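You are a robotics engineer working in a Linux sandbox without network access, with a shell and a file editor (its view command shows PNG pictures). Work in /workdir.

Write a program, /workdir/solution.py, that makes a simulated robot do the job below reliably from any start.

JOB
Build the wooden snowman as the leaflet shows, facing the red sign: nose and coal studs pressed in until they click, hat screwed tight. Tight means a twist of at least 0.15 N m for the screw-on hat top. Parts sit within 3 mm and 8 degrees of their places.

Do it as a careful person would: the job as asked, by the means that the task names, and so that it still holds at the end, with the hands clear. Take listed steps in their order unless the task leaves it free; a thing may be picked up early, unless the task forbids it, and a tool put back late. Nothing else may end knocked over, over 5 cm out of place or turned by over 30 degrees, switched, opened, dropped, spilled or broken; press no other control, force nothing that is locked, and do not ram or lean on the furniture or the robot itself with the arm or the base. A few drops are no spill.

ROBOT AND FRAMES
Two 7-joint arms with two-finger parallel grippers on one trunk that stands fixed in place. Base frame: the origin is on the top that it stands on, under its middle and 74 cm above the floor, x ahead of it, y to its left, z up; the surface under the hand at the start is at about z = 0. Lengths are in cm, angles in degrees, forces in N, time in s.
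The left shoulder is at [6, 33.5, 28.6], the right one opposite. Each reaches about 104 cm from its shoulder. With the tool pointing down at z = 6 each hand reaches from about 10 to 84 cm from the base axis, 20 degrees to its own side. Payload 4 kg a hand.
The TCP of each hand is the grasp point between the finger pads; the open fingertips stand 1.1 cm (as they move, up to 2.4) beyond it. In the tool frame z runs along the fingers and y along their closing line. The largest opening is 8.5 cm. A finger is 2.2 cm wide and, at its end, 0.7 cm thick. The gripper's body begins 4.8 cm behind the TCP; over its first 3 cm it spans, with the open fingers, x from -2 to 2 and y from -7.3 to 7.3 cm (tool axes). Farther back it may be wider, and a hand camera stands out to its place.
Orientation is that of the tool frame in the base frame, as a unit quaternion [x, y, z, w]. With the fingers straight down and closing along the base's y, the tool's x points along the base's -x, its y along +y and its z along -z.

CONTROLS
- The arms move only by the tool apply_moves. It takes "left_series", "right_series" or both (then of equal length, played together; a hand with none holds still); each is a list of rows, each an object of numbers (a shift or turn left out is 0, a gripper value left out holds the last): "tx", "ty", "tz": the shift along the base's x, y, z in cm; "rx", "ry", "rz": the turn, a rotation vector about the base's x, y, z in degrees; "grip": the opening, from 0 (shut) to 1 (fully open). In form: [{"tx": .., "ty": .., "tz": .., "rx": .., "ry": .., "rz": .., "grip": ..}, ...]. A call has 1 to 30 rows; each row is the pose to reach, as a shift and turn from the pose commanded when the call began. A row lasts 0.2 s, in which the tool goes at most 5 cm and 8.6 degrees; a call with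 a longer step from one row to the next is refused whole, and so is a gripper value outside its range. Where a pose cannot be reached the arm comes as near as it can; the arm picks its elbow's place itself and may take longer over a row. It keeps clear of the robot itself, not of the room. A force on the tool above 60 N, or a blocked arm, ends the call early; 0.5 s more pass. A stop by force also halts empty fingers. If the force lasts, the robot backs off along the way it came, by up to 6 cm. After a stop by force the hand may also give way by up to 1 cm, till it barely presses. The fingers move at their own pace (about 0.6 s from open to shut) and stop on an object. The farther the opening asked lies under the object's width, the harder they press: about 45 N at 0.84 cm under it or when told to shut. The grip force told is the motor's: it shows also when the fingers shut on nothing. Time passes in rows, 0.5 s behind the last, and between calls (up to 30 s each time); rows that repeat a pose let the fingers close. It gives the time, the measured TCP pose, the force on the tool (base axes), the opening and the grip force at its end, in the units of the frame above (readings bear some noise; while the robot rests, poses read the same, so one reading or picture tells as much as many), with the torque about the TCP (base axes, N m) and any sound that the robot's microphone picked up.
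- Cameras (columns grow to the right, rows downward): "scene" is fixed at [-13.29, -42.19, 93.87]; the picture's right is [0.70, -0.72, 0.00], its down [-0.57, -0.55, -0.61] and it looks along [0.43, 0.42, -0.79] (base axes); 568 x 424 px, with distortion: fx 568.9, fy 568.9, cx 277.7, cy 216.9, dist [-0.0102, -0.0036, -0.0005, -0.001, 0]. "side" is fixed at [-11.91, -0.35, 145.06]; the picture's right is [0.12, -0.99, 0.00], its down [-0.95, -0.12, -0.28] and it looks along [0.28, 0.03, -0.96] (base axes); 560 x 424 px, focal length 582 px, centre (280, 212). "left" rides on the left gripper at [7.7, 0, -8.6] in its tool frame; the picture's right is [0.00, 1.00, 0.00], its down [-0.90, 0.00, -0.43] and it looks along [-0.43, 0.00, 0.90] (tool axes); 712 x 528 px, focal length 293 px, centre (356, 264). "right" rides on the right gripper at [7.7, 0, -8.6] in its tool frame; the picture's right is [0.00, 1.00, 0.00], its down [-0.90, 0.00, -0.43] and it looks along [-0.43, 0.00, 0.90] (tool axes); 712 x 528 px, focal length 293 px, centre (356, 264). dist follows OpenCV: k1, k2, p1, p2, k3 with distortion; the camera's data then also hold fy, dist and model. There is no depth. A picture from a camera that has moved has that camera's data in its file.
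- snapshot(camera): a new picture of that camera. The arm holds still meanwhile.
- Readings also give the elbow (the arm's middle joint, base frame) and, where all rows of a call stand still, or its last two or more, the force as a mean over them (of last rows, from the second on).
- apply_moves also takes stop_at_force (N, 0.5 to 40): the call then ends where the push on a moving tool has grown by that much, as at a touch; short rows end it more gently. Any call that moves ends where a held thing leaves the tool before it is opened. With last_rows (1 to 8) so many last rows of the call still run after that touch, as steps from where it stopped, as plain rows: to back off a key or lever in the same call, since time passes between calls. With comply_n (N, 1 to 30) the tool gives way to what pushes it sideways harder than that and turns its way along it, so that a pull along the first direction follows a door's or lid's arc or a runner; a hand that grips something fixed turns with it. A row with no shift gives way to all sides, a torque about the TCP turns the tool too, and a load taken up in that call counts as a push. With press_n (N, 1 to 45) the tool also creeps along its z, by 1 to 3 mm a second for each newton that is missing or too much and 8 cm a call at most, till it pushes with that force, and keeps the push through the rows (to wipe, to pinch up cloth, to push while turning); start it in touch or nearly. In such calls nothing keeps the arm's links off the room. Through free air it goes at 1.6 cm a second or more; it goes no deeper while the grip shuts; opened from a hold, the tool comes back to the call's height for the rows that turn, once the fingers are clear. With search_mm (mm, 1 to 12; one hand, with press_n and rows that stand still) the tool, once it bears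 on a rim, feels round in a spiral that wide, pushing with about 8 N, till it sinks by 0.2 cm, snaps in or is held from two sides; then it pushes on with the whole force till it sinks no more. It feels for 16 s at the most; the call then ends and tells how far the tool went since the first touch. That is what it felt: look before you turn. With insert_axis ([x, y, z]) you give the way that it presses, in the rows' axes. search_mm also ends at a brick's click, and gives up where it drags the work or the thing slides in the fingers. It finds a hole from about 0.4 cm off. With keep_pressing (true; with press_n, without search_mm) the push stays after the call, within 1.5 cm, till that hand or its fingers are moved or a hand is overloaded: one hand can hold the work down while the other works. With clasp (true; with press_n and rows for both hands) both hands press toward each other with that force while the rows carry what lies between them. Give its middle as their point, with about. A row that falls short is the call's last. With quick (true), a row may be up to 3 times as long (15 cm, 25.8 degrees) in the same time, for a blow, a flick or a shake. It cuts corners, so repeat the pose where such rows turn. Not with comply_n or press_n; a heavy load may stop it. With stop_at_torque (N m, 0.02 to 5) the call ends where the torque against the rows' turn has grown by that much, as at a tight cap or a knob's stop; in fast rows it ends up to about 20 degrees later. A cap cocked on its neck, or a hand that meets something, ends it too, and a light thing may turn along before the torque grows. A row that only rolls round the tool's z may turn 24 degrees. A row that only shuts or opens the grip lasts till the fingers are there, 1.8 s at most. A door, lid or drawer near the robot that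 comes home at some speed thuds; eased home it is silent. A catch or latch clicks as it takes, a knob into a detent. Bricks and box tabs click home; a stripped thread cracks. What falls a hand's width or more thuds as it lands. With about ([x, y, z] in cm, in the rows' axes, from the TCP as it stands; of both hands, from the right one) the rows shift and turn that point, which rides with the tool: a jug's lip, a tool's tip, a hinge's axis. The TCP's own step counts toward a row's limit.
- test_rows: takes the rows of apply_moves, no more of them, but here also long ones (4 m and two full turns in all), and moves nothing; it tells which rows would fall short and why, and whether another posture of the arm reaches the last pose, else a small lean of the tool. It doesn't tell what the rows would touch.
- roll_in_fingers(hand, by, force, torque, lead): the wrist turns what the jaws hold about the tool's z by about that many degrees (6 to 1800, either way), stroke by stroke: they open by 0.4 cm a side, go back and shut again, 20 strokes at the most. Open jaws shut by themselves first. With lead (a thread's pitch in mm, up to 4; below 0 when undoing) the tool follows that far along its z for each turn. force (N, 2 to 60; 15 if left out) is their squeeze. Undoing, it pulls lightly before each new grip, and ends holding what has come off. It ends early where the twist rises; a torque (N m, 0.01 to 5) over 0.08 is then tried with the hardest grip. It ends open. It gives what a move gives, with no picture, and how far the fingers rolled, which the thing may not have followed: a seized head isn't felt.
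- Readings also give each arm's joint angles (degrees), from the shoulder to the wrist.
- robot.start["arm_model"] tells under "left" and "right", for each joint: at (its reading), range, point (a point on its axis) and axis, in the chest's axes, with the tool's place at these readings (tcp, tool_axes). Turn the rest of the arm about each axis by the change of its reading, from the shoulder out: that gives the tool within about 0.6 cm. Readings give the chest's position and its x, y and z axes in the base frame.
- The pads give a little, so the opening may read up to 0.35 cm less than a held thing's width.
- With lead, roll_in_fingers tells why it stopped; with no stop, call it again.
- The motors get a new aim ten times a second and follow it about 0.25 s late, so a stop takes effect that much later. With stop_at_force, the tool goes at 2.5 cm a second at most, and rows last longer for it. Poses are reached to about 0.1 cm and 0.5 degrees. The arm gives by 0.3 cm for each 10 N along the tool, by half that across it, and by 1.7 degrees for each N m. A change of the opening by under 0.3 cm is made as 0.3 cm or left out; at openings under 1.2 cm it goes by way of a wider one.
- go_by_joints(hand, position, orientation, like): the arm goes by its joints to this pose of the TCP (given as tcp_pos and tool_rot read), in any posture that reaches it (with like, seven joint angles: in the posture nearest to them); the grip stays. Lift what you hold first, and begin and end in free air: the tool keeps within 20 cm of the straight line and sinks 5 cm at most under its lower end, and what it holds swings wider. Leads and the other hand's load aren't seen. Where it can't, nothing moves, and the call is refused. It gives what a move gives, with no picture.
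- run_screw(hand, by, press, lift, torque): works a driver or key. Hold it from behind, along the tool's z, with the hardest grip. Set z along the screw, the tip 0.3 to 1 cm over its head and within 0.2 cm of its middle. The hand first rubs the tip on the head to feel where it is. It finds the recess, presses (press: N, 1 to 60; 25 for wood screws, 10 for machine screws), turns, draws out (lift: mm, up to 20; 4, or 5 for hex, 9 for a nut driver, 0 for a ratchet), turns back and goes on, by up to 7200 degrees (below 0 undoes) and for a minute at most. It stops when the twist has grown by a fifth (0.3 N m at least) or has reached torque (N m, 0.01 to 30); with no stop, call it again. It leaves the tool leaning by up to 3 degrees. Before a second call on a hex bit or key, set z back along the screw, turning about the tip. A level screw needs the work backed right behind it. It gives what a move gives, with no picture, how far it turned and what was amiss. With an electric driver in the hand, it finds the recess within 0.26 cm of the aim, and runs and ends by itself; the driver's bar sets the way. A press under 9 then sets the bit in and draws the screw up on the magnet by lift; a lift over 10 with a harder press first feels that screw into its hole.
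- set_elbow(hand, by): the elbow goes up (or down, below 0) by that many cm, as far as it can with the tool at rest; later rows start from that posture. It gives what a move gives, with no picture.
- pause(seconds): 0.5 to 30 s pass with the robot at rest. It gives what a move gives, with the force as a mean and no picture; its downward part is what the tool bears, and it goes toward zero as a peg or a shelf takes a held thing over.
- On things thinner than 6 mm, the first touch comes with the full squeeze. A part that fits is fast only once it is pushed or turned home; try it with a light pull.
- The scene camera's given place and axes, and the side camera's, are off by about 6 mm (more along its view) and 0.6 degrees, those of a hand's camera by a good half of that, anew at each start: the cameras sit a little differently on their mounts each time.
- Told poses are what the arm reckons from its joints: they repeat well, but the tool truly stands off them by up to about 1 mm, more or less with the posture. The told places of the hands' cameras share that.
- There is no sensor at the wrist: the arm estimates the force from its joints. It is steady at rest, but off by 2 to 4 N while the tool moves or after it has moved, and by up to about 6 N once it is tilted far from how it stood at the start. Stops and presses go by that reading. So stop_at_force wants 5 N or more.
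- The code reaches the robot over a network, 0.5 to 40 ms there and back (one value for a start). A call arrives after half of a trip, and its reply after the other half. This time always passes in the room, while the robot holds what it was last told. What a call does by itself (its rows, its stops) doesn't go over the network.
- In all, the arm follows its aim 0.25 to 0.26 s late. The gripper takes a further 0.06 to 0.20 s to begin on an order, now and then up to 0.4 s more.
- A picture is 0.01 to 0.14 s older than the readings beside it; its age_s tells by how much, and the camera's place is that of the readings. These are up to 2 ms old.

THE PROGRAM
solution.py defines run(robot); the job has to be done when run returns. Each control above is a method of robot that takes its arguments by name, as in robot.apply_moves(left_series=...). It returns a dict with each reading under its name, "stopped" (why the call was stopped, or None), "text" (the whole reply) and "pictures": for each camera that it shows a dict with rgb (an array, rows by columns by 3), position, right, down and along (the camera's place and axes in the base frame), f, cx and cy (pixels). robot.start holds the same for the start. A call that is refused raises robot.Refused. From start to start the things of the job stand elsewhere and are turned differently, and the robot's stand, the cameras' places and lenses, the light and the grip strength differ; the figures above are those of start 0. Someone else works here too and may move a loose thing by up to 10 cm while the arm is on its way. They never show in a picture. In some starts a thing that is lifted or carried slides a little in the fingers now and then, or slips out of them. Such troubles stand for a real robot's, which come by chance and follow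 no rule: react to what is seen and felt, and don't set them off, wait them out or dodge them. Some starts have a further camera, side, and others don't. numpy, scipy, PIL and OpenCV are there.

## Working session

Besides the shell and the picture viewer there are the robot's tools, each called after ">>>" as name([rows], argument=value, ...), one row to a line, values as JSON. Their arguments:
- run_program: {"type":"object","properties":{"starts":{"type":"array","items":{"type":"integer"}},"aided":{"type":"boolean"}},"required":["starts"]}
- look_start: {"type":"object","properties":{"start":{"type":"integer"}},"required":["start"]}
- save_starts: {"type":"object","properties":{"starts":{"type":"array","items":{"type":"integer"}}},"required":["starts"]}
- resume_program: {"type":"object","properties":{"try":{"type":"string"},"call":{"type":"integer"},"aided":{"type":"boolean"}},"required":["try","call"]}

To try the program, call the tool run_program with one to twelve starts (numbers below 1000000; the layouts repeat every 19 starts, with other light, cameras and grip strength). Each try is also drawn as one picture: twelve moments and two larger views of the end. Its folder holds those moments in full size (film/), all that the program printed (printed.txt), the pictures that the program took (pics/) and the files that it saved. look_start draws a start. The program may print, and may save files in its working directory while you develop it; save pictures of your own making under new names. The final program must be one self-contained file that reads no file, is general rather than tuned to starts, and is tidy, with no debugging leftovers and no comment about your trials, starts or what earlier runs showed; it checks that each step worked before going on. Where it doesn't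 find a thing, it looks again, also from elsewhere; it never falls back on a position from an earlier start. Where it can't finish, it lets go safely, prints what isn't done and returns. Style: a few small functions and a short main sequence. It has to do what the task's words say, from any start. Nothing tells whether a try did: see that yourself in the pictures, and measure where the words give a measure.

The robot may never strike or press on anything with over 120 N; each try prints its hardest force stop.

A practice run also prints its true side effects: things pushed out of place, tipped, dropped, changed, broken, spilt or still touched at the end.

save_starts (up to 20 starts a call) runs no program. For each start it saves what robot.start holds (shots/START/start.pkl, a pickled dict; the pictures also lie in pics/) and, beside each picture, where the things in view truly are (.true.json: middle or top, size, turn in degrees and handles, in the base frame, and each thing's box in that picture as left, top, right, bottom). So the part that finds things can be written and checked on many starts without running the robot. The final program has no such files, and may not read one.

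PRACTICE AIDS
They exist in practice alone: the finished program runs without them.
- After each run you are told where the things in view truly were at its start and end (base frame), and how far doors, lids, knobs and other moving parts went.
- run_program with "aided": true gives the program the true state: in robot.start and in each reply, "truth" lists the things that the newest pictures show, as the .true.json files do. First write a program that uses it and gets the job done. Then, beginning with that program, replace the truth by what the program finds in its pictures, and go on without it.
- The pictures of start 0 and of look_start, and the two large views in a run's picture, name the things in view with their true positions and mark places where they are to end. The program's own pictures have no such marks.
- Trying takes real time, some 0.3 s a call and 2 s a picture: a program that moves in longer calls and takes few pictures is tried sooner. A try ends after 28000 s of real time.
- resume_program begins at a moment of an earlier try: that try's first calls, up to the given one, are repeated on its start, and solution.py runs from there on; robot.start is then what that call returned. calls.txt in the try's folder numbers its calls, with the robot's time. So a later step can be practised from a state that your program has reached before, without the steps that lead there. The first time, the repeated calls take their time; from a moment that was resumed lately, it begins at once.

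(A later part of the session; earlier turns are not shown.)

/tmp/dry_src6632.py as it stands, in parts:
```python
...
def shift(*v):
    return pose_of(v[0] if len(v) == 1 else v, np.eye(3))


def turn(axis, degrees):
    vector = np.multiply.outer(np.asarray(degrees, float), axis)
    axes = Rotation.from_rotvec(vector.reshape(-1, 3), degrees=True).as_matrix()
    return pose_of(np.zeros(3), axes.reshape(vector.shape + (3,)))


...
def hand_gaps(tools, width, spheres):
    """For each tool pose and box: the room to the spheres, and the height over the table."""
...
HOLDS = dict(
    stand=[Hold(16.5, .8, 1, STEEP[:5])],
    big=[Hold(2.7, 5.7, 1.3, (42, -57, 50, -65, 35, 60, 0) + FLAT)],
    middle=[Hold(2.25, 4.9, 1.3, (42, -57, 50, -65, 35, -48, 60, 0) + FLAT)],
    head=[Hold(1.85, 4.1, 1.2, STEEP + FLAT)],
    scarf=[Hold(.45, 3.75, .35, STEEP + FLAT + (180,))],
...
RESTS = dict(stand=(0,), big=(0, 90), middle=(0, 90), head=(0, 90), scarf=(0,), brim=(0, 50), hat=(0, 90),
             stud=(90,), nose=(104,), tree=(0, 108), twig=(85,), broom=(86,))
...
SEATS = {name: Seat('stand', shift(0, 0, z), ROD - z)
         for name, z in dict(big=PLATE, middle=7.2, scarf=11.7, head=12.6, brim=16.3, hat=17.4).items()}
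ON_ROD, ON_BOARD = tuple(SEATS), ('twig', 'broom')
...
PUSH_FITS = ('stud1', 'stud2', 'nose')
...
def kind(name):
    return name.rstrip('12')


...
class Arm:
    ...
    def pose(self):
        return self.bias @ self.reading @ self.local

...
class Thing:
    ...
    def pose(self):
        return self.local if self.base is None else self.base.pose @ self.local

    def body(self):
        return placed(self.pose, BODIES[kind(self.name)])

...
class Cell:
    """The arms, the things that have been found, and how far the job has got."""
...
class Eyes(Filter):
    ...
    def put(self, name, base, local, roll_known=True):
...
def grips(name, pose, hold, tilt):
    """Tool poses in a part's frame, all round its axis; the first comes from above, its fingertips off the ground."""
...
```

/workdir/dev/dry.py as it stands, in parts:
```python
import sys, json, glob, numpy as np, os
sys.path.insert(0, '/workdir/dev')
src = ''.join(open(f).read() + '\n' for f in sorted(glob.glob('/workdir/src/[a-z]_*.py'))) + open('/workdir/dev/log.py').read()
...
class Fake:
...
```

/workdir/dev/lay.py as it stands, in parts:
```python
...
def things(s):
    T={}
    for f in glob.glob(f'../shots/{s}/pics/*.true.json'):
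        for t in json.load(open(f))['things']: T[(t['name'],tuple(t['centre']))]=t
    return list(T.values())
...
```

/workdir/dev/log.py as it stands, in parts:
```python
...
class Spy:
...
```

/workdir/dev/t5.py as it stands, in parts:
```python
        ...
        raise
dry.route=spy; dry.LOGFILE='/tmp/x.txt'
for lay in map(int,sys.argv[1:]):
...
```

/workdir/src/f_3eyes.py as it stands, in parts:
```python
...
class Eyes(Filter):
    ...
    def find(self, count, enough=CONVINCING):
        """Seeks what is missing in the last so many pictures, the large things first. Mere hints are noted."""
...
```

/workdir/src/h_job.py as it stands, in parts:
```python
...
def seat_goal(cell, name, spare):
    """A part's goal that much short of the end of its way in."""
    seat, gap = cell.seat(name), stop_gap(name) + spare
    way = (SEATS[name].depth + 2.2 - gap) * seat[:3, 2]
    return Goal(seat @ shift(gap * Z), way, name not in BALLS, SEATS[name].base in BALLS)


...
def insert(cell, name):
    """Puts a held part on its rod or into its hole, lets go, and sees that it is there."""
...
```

```bash
cd /workdir; cat > /tmp/m.py <<'EOF'
import sys; sys.path.insert(0,'/workdir/dev')
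from dry import *
import dry
dry.LOGFILE='/tmp/x.txt'
f=Fake(2); cell=Cell(Spy(f)); cell.eyes.find(1)
for n in list(cell.things):
    if n not in ('stand',): del cell.things[n]
for n in ON_ROD: cell.eyes.put(n,cell.things['stand'],SEATS[n].pose)
cell.things['stand'].local=shift(33,13,0)@turn(Z,200)
for name in PUSH_FITS:
    h=HOLDS[kind(name)][0]
    for tilt in h.tilts:
        around=grips(name,shift(0,0,.7)@turn(Y,RESTS[kind(name)][0]),h,tilt)
        g=seat_goal(cell,name,.1); tools=g.pose@around
        print(name,tilt,around[0][:3,3])
        for T in tools[np.argsort(-tools[:,2,2])]:
            el=np.degrees(np.arcsin(-T[2,2]))
            if T[1,2]<-.01 or not -10<el<91: continue
            out={}
            for n,t in cell.things.items():
                r=np.min([hand_gaps(T[None],w,t.body())[0][0] for w in (h.width,h.width+.8)],0)
                if r.min()<.6: out[n]=' '.join('%d:%.2f'%(i,r[i]) for i in np.flatnonzero(r<.6))
            hh=hand_gaps(T[None],h.width+.8,t.body())[1][0]
            print('  %d'%el,out,'table %.2f'%hh.min())
    cell.eyes.put(name,cell.things[SEATS[name].base],SEATS[name].pose)
EOF
OMP_NUM_THREADS=1 python /tmp/m.py | head -64
```

```text
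stud1 -90 [-1.89  0.    2.3 ]
  -7 {'stand': '1:0.34 3:-0.29 5:-0.99 7:-0.99 8:-0.38', 'big': '0:0.44 1:0.44'} table -5.79
  0 {'stand': '3:0.11 5:-0.99 7:-0.99 8:0.04', 'big': '0:0.44 1:0.44'} table -1.70
  7 {'stand': '3:0.20 5:-0.99 7:-0.99 8:0.48', 'big': '0:0.44 1:0.44'} table -0.77
  14 {'stand': '3:0.23 5:-0.70 7:-0.99', 'big': '0:0.44 1:0.44'} table 0.24
  22 {'stand': '3:0.32 5:-0.17 7:-0.32', 'big': '0:0.44 1:0.44', 'middle': '4:0.36'} table 1.33
  30 {'stand': '3:0.51 5:0.40 7:0.56', 'big': '0:0.44 1:0.44', 'middle': '4:0.19 6:0.57'} table 2.23
  37 {'big': '0:0.44 1:0.44', 'middle': '4:0.16 6:0.26'} table 2.55
  44 {'big': '0:0.44 1:0.44', 'middle': '4:0.16 6:0.04', 'scarf': '6:0.43', 'head': '8:0.40'} table 2.77
  52 {'big': '0:0.44 1:0.44', 'middle': '4:0.16 6:-0.09', 'scarf': '6:0.41 8:0.54', 'head': '8:0.26', 'brim': '8:0.41'} table 2.94
  59 {'big': '0:0.44 1:0.44', 'middle': '4:0.16 6:-0.14', 'scarf': '6:0.48 8:0.41', 'head': '8:0.26', 'brim': '8:0.07'} table 3.10
  67 {'big': '0:0.44 1:0.44', 'middle': '4:0.16 6:-0.14', 'scarf': '8:0.41', 'head': '8:0.26 13:0.24', 'brim': '8:0.07 9:0.41'} table 3.29
  75 {'big': '0:0.44 1:0.44', 'middle': '4:0.16 6:-0.14 8:0.54', 'scarf': '8:0.41', 'head': '8:0.26 9:0.04 13:-1.07', 'brim': '8:0.09 9:-0.66 13:-0.22', 'hat': '9:0.34'} table 3.50
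  82 {'stand': '9:0.38 13:-0.38', 'big': '0:0.44 1:0.44', 'middle': '4:0.19 6:-0.11 7:0.38 8:0.46', 'scarf': '8:0.41', 'head': '8:0.26 9:-0.53 13:-2.05', 'brim': '8:0.26 9:-1.40 13:-0.39', 'hat': '9:-0.58 13:-0.85'} table 3.72
stud1 90 [-1.89  0.    2.3 ]
  -7 {'stand': '0:0.34 2:-0.29 4:-0.99 6:-0.99 8:-0.38', 'big': '0:0.44 1:0.44'} table -5.79
  0 {'stand': '2:0.11 4:-0.99 6:-0.99 8:0.04', 'big': '0:0.44 1:0.44'} table -1.70
  7 {'stand': '2:0.20 4:-0.99 6:-0.99 8:0.48', 'big': '0:0.44 1:0.44'} table -0.77
  14 {'stand': '2:0.23 4:-0.70 6:-0.99', 'big': '0:0.44 1:0.44'} table 0.24
  22 {'stand': '2:0.32 4:-0.17 6:-0.32', 'big': '0:0.44 1:0.44', 'middle': '5:0.36'} table 1.33
  30 {'stand': '2:0.51 4:0.40 6:0.56', 'big': '0:0.44 1:0.44', 'middle': '5:0.19 7:0.57'} table 2.23
  37 {'big': '0:0.44 1:0.44', 'middle': '5:0.16 7:0.26'} table 2.55
  45 {'big': '0:0.44 1:0.44', 'middle': '5:0.16 7:0.04', 'scarf': '7:0.43', 'head': '8:0.40'} table 2.77
  52 {'big': '0:0.44 1:0.44', 'middle': '5:0.16 7:-0.09', 'scarf': '7:0.41 8:0.54', 'head': '8:0.26', 'brim': '8:0.41'} table 2.94
  59 {'big': '0:0.44 1:0.44', 'middle': '5:0.16 7:-0.14', 'scarf': '7:0.48 8:0.41', 'head': '8:0.26', 'brim': '8:0.07'} table 3.10
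  67 {'big': '0:0.44 1:0.44', 'middle': '5:0.16 7:-0.14', 'scarf': '8:0.41', 'head': '8:0.26', 'brim': '8:0.07 9:0.41'} table 3.29
  75 {'big': '0:0.44 1:0.44', 'middle': '5:0.16 7:-0.14 8:0.54', 'scarf': '8:0.41', 'head': '8:0.26 9:0.04', 'brim': '8:0.09 9:-0.66 11:0.47', 'hat': '9:0.34 12:-0.21'} table 3.50
  82 {'stand': '9:0.38', 'big': '0:0.44 1:0.44', 'middle': '5:0.19 6:0.38 7:-0.11 8:0.46', 'scarf': '8:0.41', 'head': '8:0.26 9:-0.53 10:0.26 11:0.35', 'brim': '8:0.26 9:-1.40 10:0.01 11:-0.34', 'hat': '9:-0.58 11:0.01 12:-0.53'} table 3.72
stud2 -90 [-1.89  0.    2.3 ]
  -7 {'stand': '8:0.55', 'big': '5:0.36', 'middle': '0:0.45 1:0.45'} table -0.84
  0 {'middle': '0:0.45 1:0.45'} table 3.25
  7 {'middle': '0:0.45 1:0.45'} table 4.18
  14 {'middle': '0:0.45 1:0.45'} table 5.19
  22 {'middle': '0:0.45 1:0.45', 'head': '4:0.40'} table 6.28
  30 {'middle': '0:0.45 1:0.45', 'head': '4:0.20', 'brim': '6:0.20'} table 7.18
  37 {'middle': '0:0.45 1:0.45', 'head': '4:0.17 6:0.31', 'brim': '6:-0.20'} table 7.50
  44 {'middle': '0:0.45 1:0.45', 'scarf': '4:0.57', 'head': '4:0.17 6:0.07', 'brim': '4:0.54 6:-0.22', 'hat': '8:0.57'} table 7.72
  52 {'middle': '0:0.45 1:0.45', 'scarf': '4:0.48', 'head': '4:0.17 6:-0.08', 'brim': '4:0.54 6:-0.22 8:0.26', 'hat': '8:0.50'} table 7.89
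  59 {'middle': '0:0.45 1:0.45', 'scarf': '4:0.43', 'head': '4:0.17 6:-0.13', 'brim': '6:-0.22 8:-0.05', 'hat': '8:0.50'} table 8.05
  67 {'middle': '0:0.45 1:0.45', 'scarf': '4:0.38', 'head': '4:0.17 6:-0.13', 'brim': '6:-0.20 8:-0.22', 'hat': '8:0.50'} table 8.24
  75 {'middle': '0:0.45 1:0.45', 'scarf': '4:0.40', 'head': '4:0.17 6:-0.13', 'brim': '6:0.12 8:-0.22', 'hat': '8:0.50 13:-0.19'} table 8.45
  82 {'middle': '0:0.45 1:0.45', 'scarf': '4:0.44', 'head': '4:0.21 6:-0.10 7:0.48 8:0.53', 'brim': '6:0.40 8:-0.22', 'hat': '8:0.50 9:0.22 13:-0.52'} table 8.67
stud2 90 [-1.89  0.    2.3 ]
  -7 {'stand': '8:0.55', 'big': '4:0.36', 'middle': '0:0.45 1:0.45'} table -0.84
  0 {'middle': '0:0.45 1:0.45'} table 3.25
  7 {'middle': '0:0.45 1:0.45'} table 4.18
  14 {'middle': '0:0.45 1:0.45'} table 5.19
  22 {'middle': '0:0.45 1:0.45', 'head': '5:0.40'} table 6.28
  30 {'middle': '0:0.45 1:0.45', 'head': '5:0.20', 'brim': '7:0.20'} table 7.18
  37 {'middle': '0:0.45 1:0.45', 'head': '5:0.17 7:0.31', 'brim': '7:-0.20'} table 7.50
  45 {'middle': '0:0.45 1:0.45', 'scarf': '5:0.57', 'head': '5:0.17 7:0.07', 'brim': '5:0.54 7:-0.22', 'hat': '8:0.57'} table 7.72
  52 {'middle': '0:0.45 1:0.45', 'scarf': '5:0.48', 'head': '5:0.17 7:-0.08', 'brim': '5:0.54 7:-0.22 8:0.26', 'hat': '8:0.50'} table 7.89
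  59 {'middle': '0:0.45 1:0.45', 'scarf': '5:0.43', 'head': '5:0.17 7:-0.13', 'brim': '7:-0.22 8:-0.05', 'hat': '8:0.50'} table 8.05
  67 {'middle': '0:0.45 1:0.45', 'scarf': '5:0.38', 'head': '5:0.17 7:-0.13', 'brim': '7:-0.20 8:-0.22', 'hat': '8:0.50'} table 8.24
  75 {'middle': '0:0.45 1:0.45', 'scarf': '5:0.40', 'head': '5:0.17 7:-0.13', 'brim': '7:0.12 8:-0.22', 'hat': '8:0.50'} table 8.45
  82 {'middle': '0:0.45 1:0.45', 'scarf': '5:0.44', 'head': '5:0.21 6:0.48 7:-0.10 8:0.53', 'brim': '7:0.40 8:-0.22', 'hat': '8:0.50 9:0.22'} table 8.67
nose -104 [-2.04  0.    1.84]
  -7 {'middle': '5:-0.07', 'scarf': '1:0.49 3:0.49', 'head': '0:0.39 1:0.39', 'brim': '0:0.29 2:0.29'} table 4.26
  0 {'middle': '5:0.48', 'scarf': '1:0.59 3:0.56', 'head': '0:0.39 1:0.39', 'brim': '0:0.21 2:0.22 4:0.54'} table 8.25
  7 {'head': '0:0.39 1:0.39', 'brim': '0:0.11 2:0.16 4:0.33'} table 9.11
  14 {'head': '0:0.39 1:0.39', 'brim': '0:0.01 2:0.10 4:0.13', 'hat': '4:0.43'} table 10.07
  21 {'head': '0:0.39 1:0.39', 'brim': '0:-0.06 2:0.04 4:-0.02', 'hat': '4:0.10'} table 11.10
  29 {'head': '0:0.39 1:0.39', 'brim': '0:-0.11 2:-0.01 4:-0.11', 'hat': '4:-0.17 6:0.49'} table 12.00
  36 {'head': '0:0.39 1:0.39', 'brim': '0:-0.16 2:-0.06 4:0.04', 'hat': '4:-0.30 6:0.05'} table 12.53/tmp/m.py:17: RuntimeWarning: invalid value encountered in arcsin
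  el=np.degrees(np.arcsin(-T[2,2]))
Exception ignored on flushing sys.stdout:
BrokenPipeError: [Errno 32] Broken pipe
```

```bash
cd /workdir; wc -l src/*; cat dev/build.sh; cat src/a_geom* src/b_robot* src/c_kit*
```

```text
   85 src/a_geom.py
  146 src/b_robot.py
  117 src/c_kit.py
   96 src/d_arm.py
   61 src/e_cell.py
  222 src/f_1look.py
  161 src/f_2find.py
  228 src/f_3eyes.py
  281 src/g_plan.py
  474 src/h_job.py
 1871 total
#!/bin/bash
# build.sh dev|final
cd /workdir
python - "$1" <<'PY'
import glob,sys
s='\n\n'.join(open(f).read().strip('\n')+'\n' for f in sorted(glob.glob('src/[a-z]_*.py')))
if sys.argv[1]=='dev': s+=open('dev/log.py').read()
else: s=''.join(l for l in s.splitlines(True) if '# DEBUG' not in l)
compile(s,'solution.py','exec'); open('solution.py','w').write(s); print(len(s.splitlines()),'lines')
PY
"""Builds the wooden snowman of the leaflet, one part at a time, by the two hand cameras.

Lengths are in cm and angles in degrees; a pose is a 4 x 4 matrix in the base frame.
Every part has its own z along its axis, and the stand and the balls face along their x.
"""
import copy
import itertools
from collections import Counter, namedtuple
from functools import partial

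import cv2
import numpy as np
from numpy.linalg import inv, norm
from scipy.spatial.transform import Rotation


class Trouble(Exception):
    """A step did not go as it should."""


# ---------------------------------------------------------------- poses

X, Y, Z = np.eye(3)
SAME = np.eye(4)


def unit(v):
    return np.asarray(v, float) / (norm(v, axis=-1, keepdims=True) + 1e-12)


def pose_of(place, axes):
    pose = np.zeros(np.broadcast_shapes(np.shape(place)[:-1], np.shape(axes)[:-2]) + (4, 4))
    pose[..., :3, :3], pose[..., :3, 3], pose[..., 3, 3] = axes, place, 1
    return pose


def shift(*v):
    return pose_of(v[0] if len(v) == 1 else v, np.eye(3))


def turn(axis, degrees):
    vector = np.multiply.outer(np.asarray(degrees, float), axis)
    axes = Rotation.from_rotvec(vector.reshape(-1, 3), degrees=True).as_matrix()
    return pose_of(np.zeros(3), axes.reshape(vector.shape + (3,)))


def apply(pose, points):
    return np.asarray(points) @ pose[:3, :3].T + pose[:3, 3]


def carried(poses, points):
    return points @ poses[:, :3, :3].swapaxes(1, 2) + poses[:, None, :3, 3]


def rotation_vector(pose):
    return Rotation.from_matrix(pose[..., :3, :3]).as_rotvec(degrees=True)


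def heading(v):
    return np.degrees(np.arctan2(v[1], v[0]))


def angle(a, b):
    return np.degrees(np.arccos(np.clip(unit(a) @ unit(b), -1, 1)))


def differ(a, b, cm, degrees):
    return norm(a[:3, 3] - b[:3, 3]) > cm or norm(rotation_vector(a @ inv(b))) > degrees


def lean(yaw, tilt):
    """The tool pointing down, then tilted; a positive tilt lowers its camera."""
    return turn(Z, yaw) @ turn(Y, 180 - np.asarray(tilt))


def chain(a, b, radius, gap=None):
    """Spheres (x, y, z, radius) along a line."""
    count = int(norm(np.subtract(b, a)) / (gap or radius)) + 2
    return np.c_[np.linspace(a, b, count), np.full(count, radius)]


def placed(pose, spheres):
    return np.c_[apply(pose, spheres[:, :3]), spheres[:, 3]]


# ---------------------------------------------------------------- the robot's build

SIDE = dict(left=1, right=-1)
UPPER_ARM, FOREARM, HAND = 42.1, 31.4, 31.0
JOINT_LIMITS = np.array([125, 100, 175, 145, 175, 117, 175])
JOINT_EFFORT = np.array([1.5, 1.5, 1, 1, 1.2, 1.5, 0.5])
OPEN, PAD = 8.5, 1.1
CAMERA, SIGHTS = np.array([7.685, 0, -8.607]), unit([[-0.2, 0, 1], [-0.62, 0, 1]])
TRUNK = np.vstack(
    [[[0, 0, 1.5, 5.6], [0, 0, 6, 4.8]], chain([-0.5, 0, 10], [-18, 0, 83], 2.3)]
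    + [chain([-11, y, 9.4], [6.3, y, 9.4], 1.2) for y in (-1.6, 0, 1.6)]
    + [chain([6, y, 0], [6, y, 28.6], 5.1, 3) for y in (-33, 33)])
HAND_BODY = np.array([[0, 0, -1, 3.7], [0, 3.5, -6, 4], [0, -3.5, -6, 4], [6, 0, -12, 5]], float)


def shoulder(hand):
    return np.array([6, 33 * SIDE[hand], 28.6])


def fingertip(width):
    """How far the fingertips stand beyond the TCP at this opening."""
    return np.sqrt(5.715 ** 2 - (width / 2 - 0.49) ** 2) - 3.25


def hand_boxes(width):
    """Rounded boxes (middle, half size, radius) in the tool frame, the four of the fingertips first."""
    tip, half = fingertip(width), width / 2
    out = max(6.2, half + 3.1)
    link = (half + 3.1 + out) / 4
    finger = [(0, half + .38, tip - 1.9, PAD, .38, 1.9, 0), (0, half + 1.05, tip - 2.2, 1, .35, 1.6, 0),
              (0, half + 1.7, tip - 4.35, 1.7, 1.4, .95, 0),
              (0, link + half / 2 + .15, tip - 5.9, 2, link - half / 2 - .15, .9, 0)]
    body = [(0, 0, -7.2, 2, out, 2.4, 0), (0, 0, -18, 0, 0, 7, 3.9), (8.1, 0, -9.6, .6, .4, .6, 1.1),
            (5.4, 0, -11, 1.5, 0, .4, .5), (5.8, 0, -14.6, 1.2, 3.5, .5, 1.2),
            (-4.2, 0, -9.85, 1.1, 1.6, 1.85, 0), (0, 0, -HAND, 0, 0, 0, 6)]
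    return np.array([(x, side * y, *rest) for x, y, *rest in finger for side in (1, -1)] + body, float)


def hand_gaps(tools, width, spheres):
    """For each tool pose and box: the room to the spheres, and the height over the table."""
    boxes, axes, place = hand_boxes(width), tools[:, :3, :3], tools[:, :3, 3]
    height = axes[:, 2] @ boxes[:, :3].T + place[:, 2:] - abs(axes[:, 2]) @ boxes[:, 3:6].T - boxes[:, 6]
    local = (spheres[:, :3] - place[:, None]) @ axes
    near = (abs(local - [2, 0, -17]) - spheres[:, 3:] < [11.5, 10.5, 23]).all(-1)
    tool, sphere = np.nonzero(near)
    outside = np.maximum(abs(local[near][:, None] - boxes[:, :3]) - boxes[:, 3:6], 0)
    room = np.full(height.shape, 3.0)
    np.minimum.at(room, tool, norm(outside, axis=-1) - spheres[sphere, 3:] - boxes[:, 6])
    return room, height


def link_gap(a, b, spheres):
    """The room between each line from a to b and the spheres."""
    line, offset = (b - a)[..., None, :], spheres[:, :3] - a[..., None, :]
    along = np.clip((offset * line).sum(-1) / (line * line).sum(-1), 0, 1)
    return (norm(offset - along[..., None] * line, axis=-1) - spheres[:, 3]).min(-1)


def arm_gap(hand, tools, elbow, wrist, spheres):
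    """The room that the upper arm and the forearm have, also from the hand."""
    top = np.broadcast_to(shoulder(hand), elbow.shape)
    spheres = spheres[(spheres[:, 2] + spheres[:, 3] > 9) & (norm(spheres[:, :2] - shoulder(hand)[:2], axis=1) > 1)]
    spheres = spheres[np.unique(spheres[:, :3] // 2, axis=0, return_index=True)[1]]
    gaps = [link_gap(top, elbow, spheres) - 6.5, link_gap(elbow, wrist, spheres) - 6, elbow[..., 2] - 12]
    for x, z, radius in ((0, -3, 6), (5, -12, 6)):
        offset = tools[..., :3, :] @ [x, 0, z, 1] - top
        along = np.clip((offset * (elbow - top)).sum(-1, keepdims=True) / UPPER_ARM ** 2, 0, 1)
        gaps.append(norm(offset - along * (elbow - top), axis=-1) - radius - 5)
    return np.min(gaps, axis=0)


def euler_zyz(axes, flip):
    sign = np.where(flip, -1.0, 1.0)
    return np.degrees(np.stack([np.arctan2(sign * axes[..., 1, 2], sign * axes[..., 0, 2]),
                                sign * np.arccos(np.clip(axes[..., 2, 2], -1, 1)),
                                np.arctan2(sign * axes[..., 2, 1], -sign * axes[..., 2, 0])], -1))


def joint_signs(hand):
    return np.array([-1, 0, 1, 0, 1, 0, 1]) * SIDE[hand] + [0, 1, 0, 1, 0, 1, 0]


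def posture(hand, tools, swivel, flip):
    """Joint angles, elbow and wrist for tool poses, the elbow swung that far from its highest place."""
    axes = tools[..., :3, :3]
    wrist = tools[..., :3, 3] - HAND * axes[..., 2]
    reach = norm(wrist - shoulder(hand), axis=-1, keepdims=True)
    out = (wrist - shoulder(hand)) / reach
    cosine = np.clip((UPPER_ARM ** 2 + reach ** 2 - FOREARM ** 2) / (2 * UPPER_ARM * reach), -1, .9999)
    up, swivel = unit(Z - out[..., 2:] * out), np.radians(swivel)
    upper = cosine * out + np.sqrt(1 - cosine ** 2) * (np.cos(swivel) * up + np.sin(swivel) * np.cross(out, up))
    elbow = shoulder(hand) + UPPER_ARM * upper
    fore = unit(wrist - elbow)
    hinge = unit(np.cross(upper, fore))
    first = np.stack([np.cross(hinge, upper), hinge, upper], -1)
    second = np.stack([np.cross(hinge, fore), hinge, fore], -2)
    bend = np.degrees(np.arccos(np.clip((upper * fore).sum(-1, keepdims=True), -1, 1)))
    joints = [euler_zyz(first, first[..., 2, 0] > 0), bend, euler_zyz(second @ axes * [-1, -1, 1], flip)]
    return np.concatenate(joints, -1) * joint_signs(hand), elbow, wrist


def forward(hand, joints):
    """Tool pose, elbow and wrist at these joint angles."""
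    q = np.moveaxis(joints * joint_signs(hand), -1, 0)
    elbow = shift(shoulder(hand)) @ turn(Z, q[0]) @ turn(Y, q[1]) @ turn(Z, q[2]) @ shift(0, 0, UPPER_ARM)
    wrist = elbow @ turn(Y, q[3]) @ shift(0, 0, FOREARM)
    tool = wrist @ turn(Z, q[4]) @ turn(Y, q[5]) @ turn(Z, q[6] + 180) @ shift(0, 0, HAND)
    return tool, elbow[..., :3, 3], wrist[..., :3, 3]


def joint_margin(joints):
    """About how many degrees a posture is from a joint's end or a stretched elbow."""
    return np.minimum(((JOINT_LIMITS - abs(joints)) * [2, 1, 9, 2.5, 1, 1.5, 1]).min(-1), joints[..., 3] - 22)


def best_postures(hand, paths, spheres, near):
    """For each path of tool poses: its best posture's merit (below 0: none) and first joint angles."""
    merit, start = np.full(len(paths), -1.0), np.zeros((len(paths), 7))
    for swivel in (0, -15, 15, -30, 30, -45, 45, -60, 60):
        room = None
        for flip in (False, True):
            joints, elbow, wrist = posture(hand, paths, swivel, flip)
            margin = np.minimum(joint_margin(joints), 2 * (abs(joints[..., 5]) - 8)).min(1)
            margin = np.minimum(margin, 90 - abs(np.diff(joints[..., 4:], axis=1)).max((1, 2)))
            effort = 0.1 * abs(swivel) + 0.02 * abs(joints[:, 0] - near) @ JOINT_EFFORT
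            if not ((margin > 5) & (1 - effort / 50 > merit)).any():
                continue
            room = arm_gap(hand, paths, elbow, wrist, spheres).min(1) if room is None else room
            margin = np.minimum(margin, 6 * room)
            value = np.where(margin > 5, np.maximum(np.minimum(margin, 25) / 25 - effort / 50, 0.01), -1)
            better = value > merit
            merit[better], start[better] = value[better], joints[better, 0]
    return merit, start


def nearest_posture(hand, tool, near):
    """The joint angles for a tool pose that are most like the given ones; None if it is out of reach."""
    swivels = np.arange(-100, 101, 5.0)[:, None]
    tools = np.broadcast_to(tool, (len(swivels), 4, 4))
    joints = np.vstack([posture(hand, tools, swivels, flip)[0] for flip in (False, True)])
    twin = joints * [1, -1, 1, 1, 1, 1, 1] - np.sign(joints) * [180, 0, 180, 0, 0, 0, 0]
    joints = np.vstack([joints, twin])
    joints = joints[joint_margin(joints) > -5]
    return joints[np.argmin((joints - near) ** 2 @ JOINT_EFFORT)] if len(joints) else None


# ---------------------------------------------------------------- the kit

DISC, ROD, PLATE = 7.08, 18.6, 1.8
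PITCH, TIGHT = 1.4, 0.22
BALLS = dict(big=(2.87, 5.4), middle=(2.48, 4.5), head=(2.08, 3.7))


def ball_profile(radius, height):
    z = radius * np.sin(np.linspace(-1, 1, 17) * np.arcsin(height / 2 / radius))
    return np.c_[z + height / 2, np.sqrt(radius ** 2 - z ** 2)].ravel()


def socket(ball, yaw=0, up=0):
    """A place on a ball's skin, its z pointing out."""
    radius, height = BALLS[ball]
    return shift(0, 0, height / 2) @ turn(Z, yaw) @ turn(Y, 90 - up) @ shift(0, 0, radius)


# The convex pieces of each part: a colour, then height and radius in turn.
PROFILES = dict(
    stand=[('wood', 0, DISC, 1.6, DISC, PLATE, 6.9), ('steel', PLATE, .4, ROD - .15, .38, ROD, .25)],
    scarf=[('red', 0, 1.52, .2, 1.82, .45, 1.89, .7, 1.82, .9, 1.52)],
    brim=[('black', 0, 2.25, .4, 2.25), ('red', .4, 1.26, 1.1, 1.28)],
    hat=[('black', 0, 1.28, 2.4, 1.41)],
    stud=[('wood', 0, .3, 1, .3), ('black', 1, .7, 1.8, .7, 2, .5)],
    nose=[('wood', 0, .3, 1.1, .3), ('orange', 1.1, .62, 1.9, .62, 3.6, .1)],
    tree=[('brown', 0, .3, 2, .3), ('fir', 2, 1.58, 3.4, .8), ('fir', 3.4, 1.15, 4.9, .5), ('fir', 4.9, .8, 7.1, .02)],
    twig=[('brown', 0, .3, 3.9, .3), ('white', 3.9, .58, 4.4, .58), ('fir', 4.4, .55, 4.7, .7, 5.2, .76, 5.7, .7, 6.1, .2)],
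    broom=[('wood', 0, .3, 5.3, .3), ('straw', 5.3, .35, 7, .72, 8.8, .87)],
    **{name: [('white', *ball_profile(*size))] for name, size in BALLS.items()})

# Where a part can be gripped, and at what tilts of the tool from its axis, the better ones first.
Hold = namedtuple('Hold', 'height width depth tilts ledge', defaults=[0])
STEEP = (0, -20, 20, -35, 35, -50, 50, -65, 65)
FLAT = (-80, 80, -100, 100, -120, 120, -140, 140)
HOLDS = dict(
    stand=[Hold(16.5, .8, 1, STEEP[:5])],
    big=[Hold(2.7, 5.7, 1.3, (42, -57, 50, -65, 35, 60, 0) + FLAT)],
    middle=[Hold(2.25, 4.9, 1.3, (42, -57, 50, -65, 35, -48, 60, 0) + FLAT)],
    head=[Hold(1.85, 4.1, 1.2, STEEP + FLAT)],
    scarf=[Hold(.45, 3.75, .35, STEEP + FLAT + (180,))],
    brim=[Hold(.85, 2.55, .35, STEEP, ledge=.37), Hold(.2, 4.5, .5, STEEP + FLAT)],
    hat=[Hold(1.6, 2.8, 1, (0,)), Hold(1.2, 2.8, .8, STEEP[1:] + FLAT)],
    stud=[Hold(2.3, 1.4, .6, (-90, 90)), Hold(1.5, 1.4, .5, (-60, 60, -35, 35, -120, 120, -140, 140))],
    nose=[Hold(2.35, 1.25, .5, (-104, 104)), Hold(1.5, 1.25, .5, (-80, 80, -130, 130, -60, 60))],
    tree=[Hold(2.1, 3.1, .5, STEEP + FLAT[:4])],
    twig=[Hold(5.2, 1.4, .7, STEEP + FLAT[:4])],
    broom=[Hold(7.8, 1.65, .9, STEEP + FLAT[:4])])

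# How far from upright the parts rest on the table, the better way first.
RESTS = dict(stand=(0,), big=(0, 90), middle=(0, 90), head=(0, 90), scarf=(0,), brim=(0, 50), hat=(0, 90),
             stud=(90,), nose=(104,), tree=(0, 108), twig=(85,), broom=(86,))
# How far from upright they may come to lie when they have fallen.
FALLS = dict(scarf=(0, 60), brim=(0, 50, 140, 180), hat=(0, 90), stud=(90, 115, 180), nose=(104, 75, 0), tree=(0, 55, 108),
             twig=(0, 85), broom=(0, 86))

# The leaflet's steps in their order: what each part goes on, where, and how far it slides to get there.
Seat = namedtuple('Seat', 'base pose depth')
SEATS = {name: Seat('stand', shift(0, 0, z), ROD - z)
         for name, z in dict(big=PLATE, middle=7.2, scarf=11.7, head=12.6, brim=16.3, hat=17.4).items()}
ON_ROD, ON_BOARD = tuple(SEATS), ('twig', 'broom')
SEATS.update(
    stud1=Seat('big', socket('big') @ shift(0, 0, -1.03), 1.03),
    stud2=Seat('middle', socket('middle') @ shift(0, 0, -1.03), 1.03),
    nose=Seat('head', socket('head') @ shift(0, 0, -1.03), 1.03),
    broom=Seat('stand', shift(1.5, 5, .4), 1.4),
    tree=Seat('stand', shift(-.6, -5, .6), 1.2),
    twig1=Seat('middle', socket('middle', 90, 35) @ shift(0, 0, -1.4), 1.4),
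    twig2=Seat('middle', socket('middle', -90, 35) @ shift(0, 0, -1.4), 1.4))
PUSH_FITS = ('stud1', 'stud2', 'nose')
FASTENED = ('hat', *PUSH_FITS)


def kind(name):
    return name.rstrip('12')


def length(name):
    return PROFILES[kind(name)][-1][-2]


def ring(radius, z, count):
    around = np.linspace(0, 2 * np.pi, count, endpoint=False)
    return np.c_[radius * np.cos(around), radius * np.sin(around), np.full(count, z)]


def filling(profile):
    """Spheres that about fill a turned piece."""
    heights, radii = np.reshape(profile, (-1, 2)).T
    size = min(radii.max(), np.ptp(heights) / 2, .9)
    spheres = []
    for z in np.linspace(heights[0] + size, heights[-1] - size, int(np.ptp(heights) / size - .5)):
        radius = np.interp(z, heights, radii)
        spheres.append([0, 0, z, min(radius, 1.1 * size)])
        for r in np.arange(radius - size, .1, -1.4 * size):
            spheres += [[*point, 1.1 * size] for point in ring(r, z, int(5 * r / size) + 4)]
    return np.array(spheres)


def slab(pose, length, width, radius):
    reach = length / 2 - radius, width / 2 - radius
    rows = np.linspace(-reach[1], reach[1], int(width / radius / 1.5) + 1)
    return placed(pose, np.vstack([chain([-reach[0], y, 0], [reach[0], y, 0], 1.1 * radius, 1.5 * radius) for y in rows]))


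LEAFLET = turn(X, 63) @ shift(0, 14.85, 0)
BODIES = {name: np.vstack([filling(piece[1:]) for piece in pieces]) for name, pieces in PROFILES.items()}
BODIES.update({name: np.array([[0, 0, height / 2, radius]]) for name, (radius, height) in BALLS.items()})
BODIES.update(board=slab(shift(0, 0, .9), 21.2, 10.6, .9),
              leaflet=np.vstack([slab(LEAFLET @ shift(0, 0, -1.2), 43.5, 31, 1.5), chain([-16, 13, 5], [16, 13, 5], 6)]))


def lowest(name, pose):
    """The height of a part's lowest point."""
    heights, radii = np.concatenate([piece[1:] for piece in PROFILES.get(kind(name), [(0, 0, 0)])]).reshape(-1, 2).T
    return pose[..., 2, 3] + (heights * pose[..., 2, 2:3] - radii * norm(pose[..., :2, 2:3], axis=-2)).min(-1)
```

```bash
cd /workdir; cat src/d_arm* src/e_cell*
```

```text
# ---------------------------------------------------------------- one arm

class Arm:
    """Moves one arm from the pose that it reads, and raises Trouble where a move goes wrong."""

    def __init__(self, cell, hand):
        self.cell, self.robot, self.hand = cell, cell.robot, hand
        self.held_width = self.way_out = self.base = None
        self.course, self.attempts, self.leaning = [], 0, False
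        self.bias = self.local = SAME
        self.miss = np.zeros(3)
        self.note(self.robot.start)

    @property
    def pose(self):
        return self.bias @ self.reading @ self.local

    def note(self, reply):
        def get(reading):
            return np.array(reply[f'{self.hand}_{reading}'])
        self.reply = reply
        self.reading = pose_of(get('tcp_pos'), Rotation.from_quat(get('tool_rot')).as_matrix())
        self.joints, self.width = get('joint angles'), float(get('gripper_width'))

    def read(self, reply):
        """Notes the readings of both arms, and whether a hand has lost its load."""
        for arm in self.cell.arms:
            arm.note(reply)
        for arm in self.cell.arms:
            if arm.held_width is not None and arm.width < 0.6 * arm.held_width:
                arm.held_width = None
                raise Trouble('the part slipped out of the fingers')

    def rows(self, rows, **options):
        self.read(self.robot.apply_moves(**{f'{self.hand}_series': rows}, **options))

    def move(self, pose, speed=15, touch=None):
        """Goes straight to a pose, in cm a second. With touch (N) it tells whether it got there untouched.

        Rows count from the last order, so most of what the arm missed that by is not made up for again.
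        """
        change = np.r_[pose[:3, 3] - self.pose[:3, 3] + 0.7 * self.miss, rotation_vector(pose @ inv(self.pose))]
        count = min(int(max(norm(change[:3]) / (0.2 * speed), norm(change[3:]) / 6)) + 1, 29)
        keys = 'tx', 'ty', 'tz', 'rx', 'ry', 'rz'
        rows = [dict(zip(keys, (change * min(i / count, 1)).tolist())) for i in range(1, count + 2)]
        self.miss = np.zeros(3)
        self.rows(rows, **({'stop_at_force': touch} if touch else {}))
        if touch and self.reply['stopped']:
            return False
        self.check(pose)
        self.miss = np.clip(self.pose[:3, 3] - pose[:3, 3], -0.12, 0.12)
        return True

    def step(self, way, **options):
        return self.move(shift(way) @ self.pose, **options)

    def hop(self, pose, joints):
        """Goes to a pose by the joints, to keep the posture that was planned."""
        quaternion, self.miss = Rotation.from_matrix(pose[:3, :3]).as_quat(), np.zeros(3)
        try:
            self.read(self.robot.go_by_joints(hand=self.hand, position=pose[:3, 3].tolist(),
                                              orientation=quaternion.tolist(), like=joints.tolist()))
            self.check(pose)
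        except self.robot.Refused:
            self.move(pose)

    def check(self, pose):
        if self.reply['stopped']:
            raise Trouble(f'the {self.hand} arm was stopped: {self.reply["stopped"]}')
        if differ(self.pose, pose, 1.6, 5):
            raise Trouble(f'the {self.hand} arm fell short')

    def fingers(self, width):
        self.held_width = None
        if abs(min(width, OPEN) - self.width) > 0.25:
            self.rows([{'grip': min(width / OPEN, 1)}] * 2)

    def press(self, way, force, **options):
        self.rows([{}] * 3, press_n=force, insert_axis=unit(way).tolist(), **options)

    def lean_on(self, force):
        """Presses straight down, and keeps that up till ease is called."""
        self.leaning = True
        self.press(-Z, force, keep_pressing=True)

    def ease(self):
        if self.leaning:
            self.leaning = False
            self.rows([{'tz': 0.8}, {'tz': 1.6}, {'tz': 1.6}])

    def roll(self, degrees, torque):
        """Screws what lies between the fingers in, and tells whether the twist rose to that torque."""
        self.held_width = None
        self.read(self.robot.roll_in_fingers(hand=self.hand, by=degrees, force=15, torque=torque, lead=PITCH))
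        return 'torque asked' in (self.reply['stopped'] or '')

# ---------------------------------------------------------------- what is where

UNSEEN = np.vstack([slab(shift(30, 0, 7), 60, 120, 12), chain([66, -40, 14], [66, 60, 14], 14, 8)])


class Thing:
    """Something on the table (base None), in a hand or on another part."""

    def __init__(self, name, base, local):
        self.name, self.base, self.local = name, base, local

    @property
    def pose(self):
        return self.local if self.base is None else self.base.pose @ self.local

    def body(self):
        return placed(self.pose, BODIES[kind(self.name)])

    def offset(self):
        """Its pose against that which the leaflet asks for."""
        return inv(SEATS[self.name].pose) @ self.local

    def rides_on(self, other):
        return self.base is other or isinstance(self.base, Thing) and self.base.rides_on(other)


class Cell:
    """The arms, the things that have been found, and how far the job has got."""

    def __init__(self, robot):
        self.robot = robot
        self.arms = [Arm(self, hand) for hand in SIDE]
        self.things, self.ghosts, self.clutter, self.site = {}, {}, UNSEEN, None
        self.fastened, self.inspected, self.setbacks = set(), False, Counter()
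        self.chance, self.daring = np.random.default_rng(0), 0

    def other(self, arm):
        return self.arms[arm is self.arms[0]]

    def load(self, arm):
        return next((thing for thing in self.things.values() if thing.base is arm), None)

    def is_busy(self, arm):
        return arm.way_out is not None or self.load(arm) is not None

    def is_seated(self, name):
        return name in self.things and isinstance(self.things[name].base, Thing)

    def seat(self, name):
        return self.things[SEATS[name].base].pose @ SEATS[name].pose

    def obstacles(self, arm, skip=(), planning=False):
        """Spheres that an arm has to keep clear of. Plans count on the other arm being parked unless it is busy."""
        other = self.other(arm)
        postures = [other.joints, *other.course] if self.is_busy(other) or not planning else [parking(other)[1]]
        spheres = [thing.body() for name, thing in self.things.items() if name not in skip and not thing.rides_on(arm)]
        for tool, elbow, wrist in zip(*forward(other.hand, np.array(postures))):
            spheres += [chain(shoulder(other.hand), elbow, 6.5, 4), chain(elbow, wrist, 6, 4),
                        chain(wrist, apply(tool, [0, 0, -12]), 6, 4), placed(tool, HAND_BODY)]
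        return np.vstack([TRUNK, self.clutter, *self.ghosts.values(), *spheres])
```

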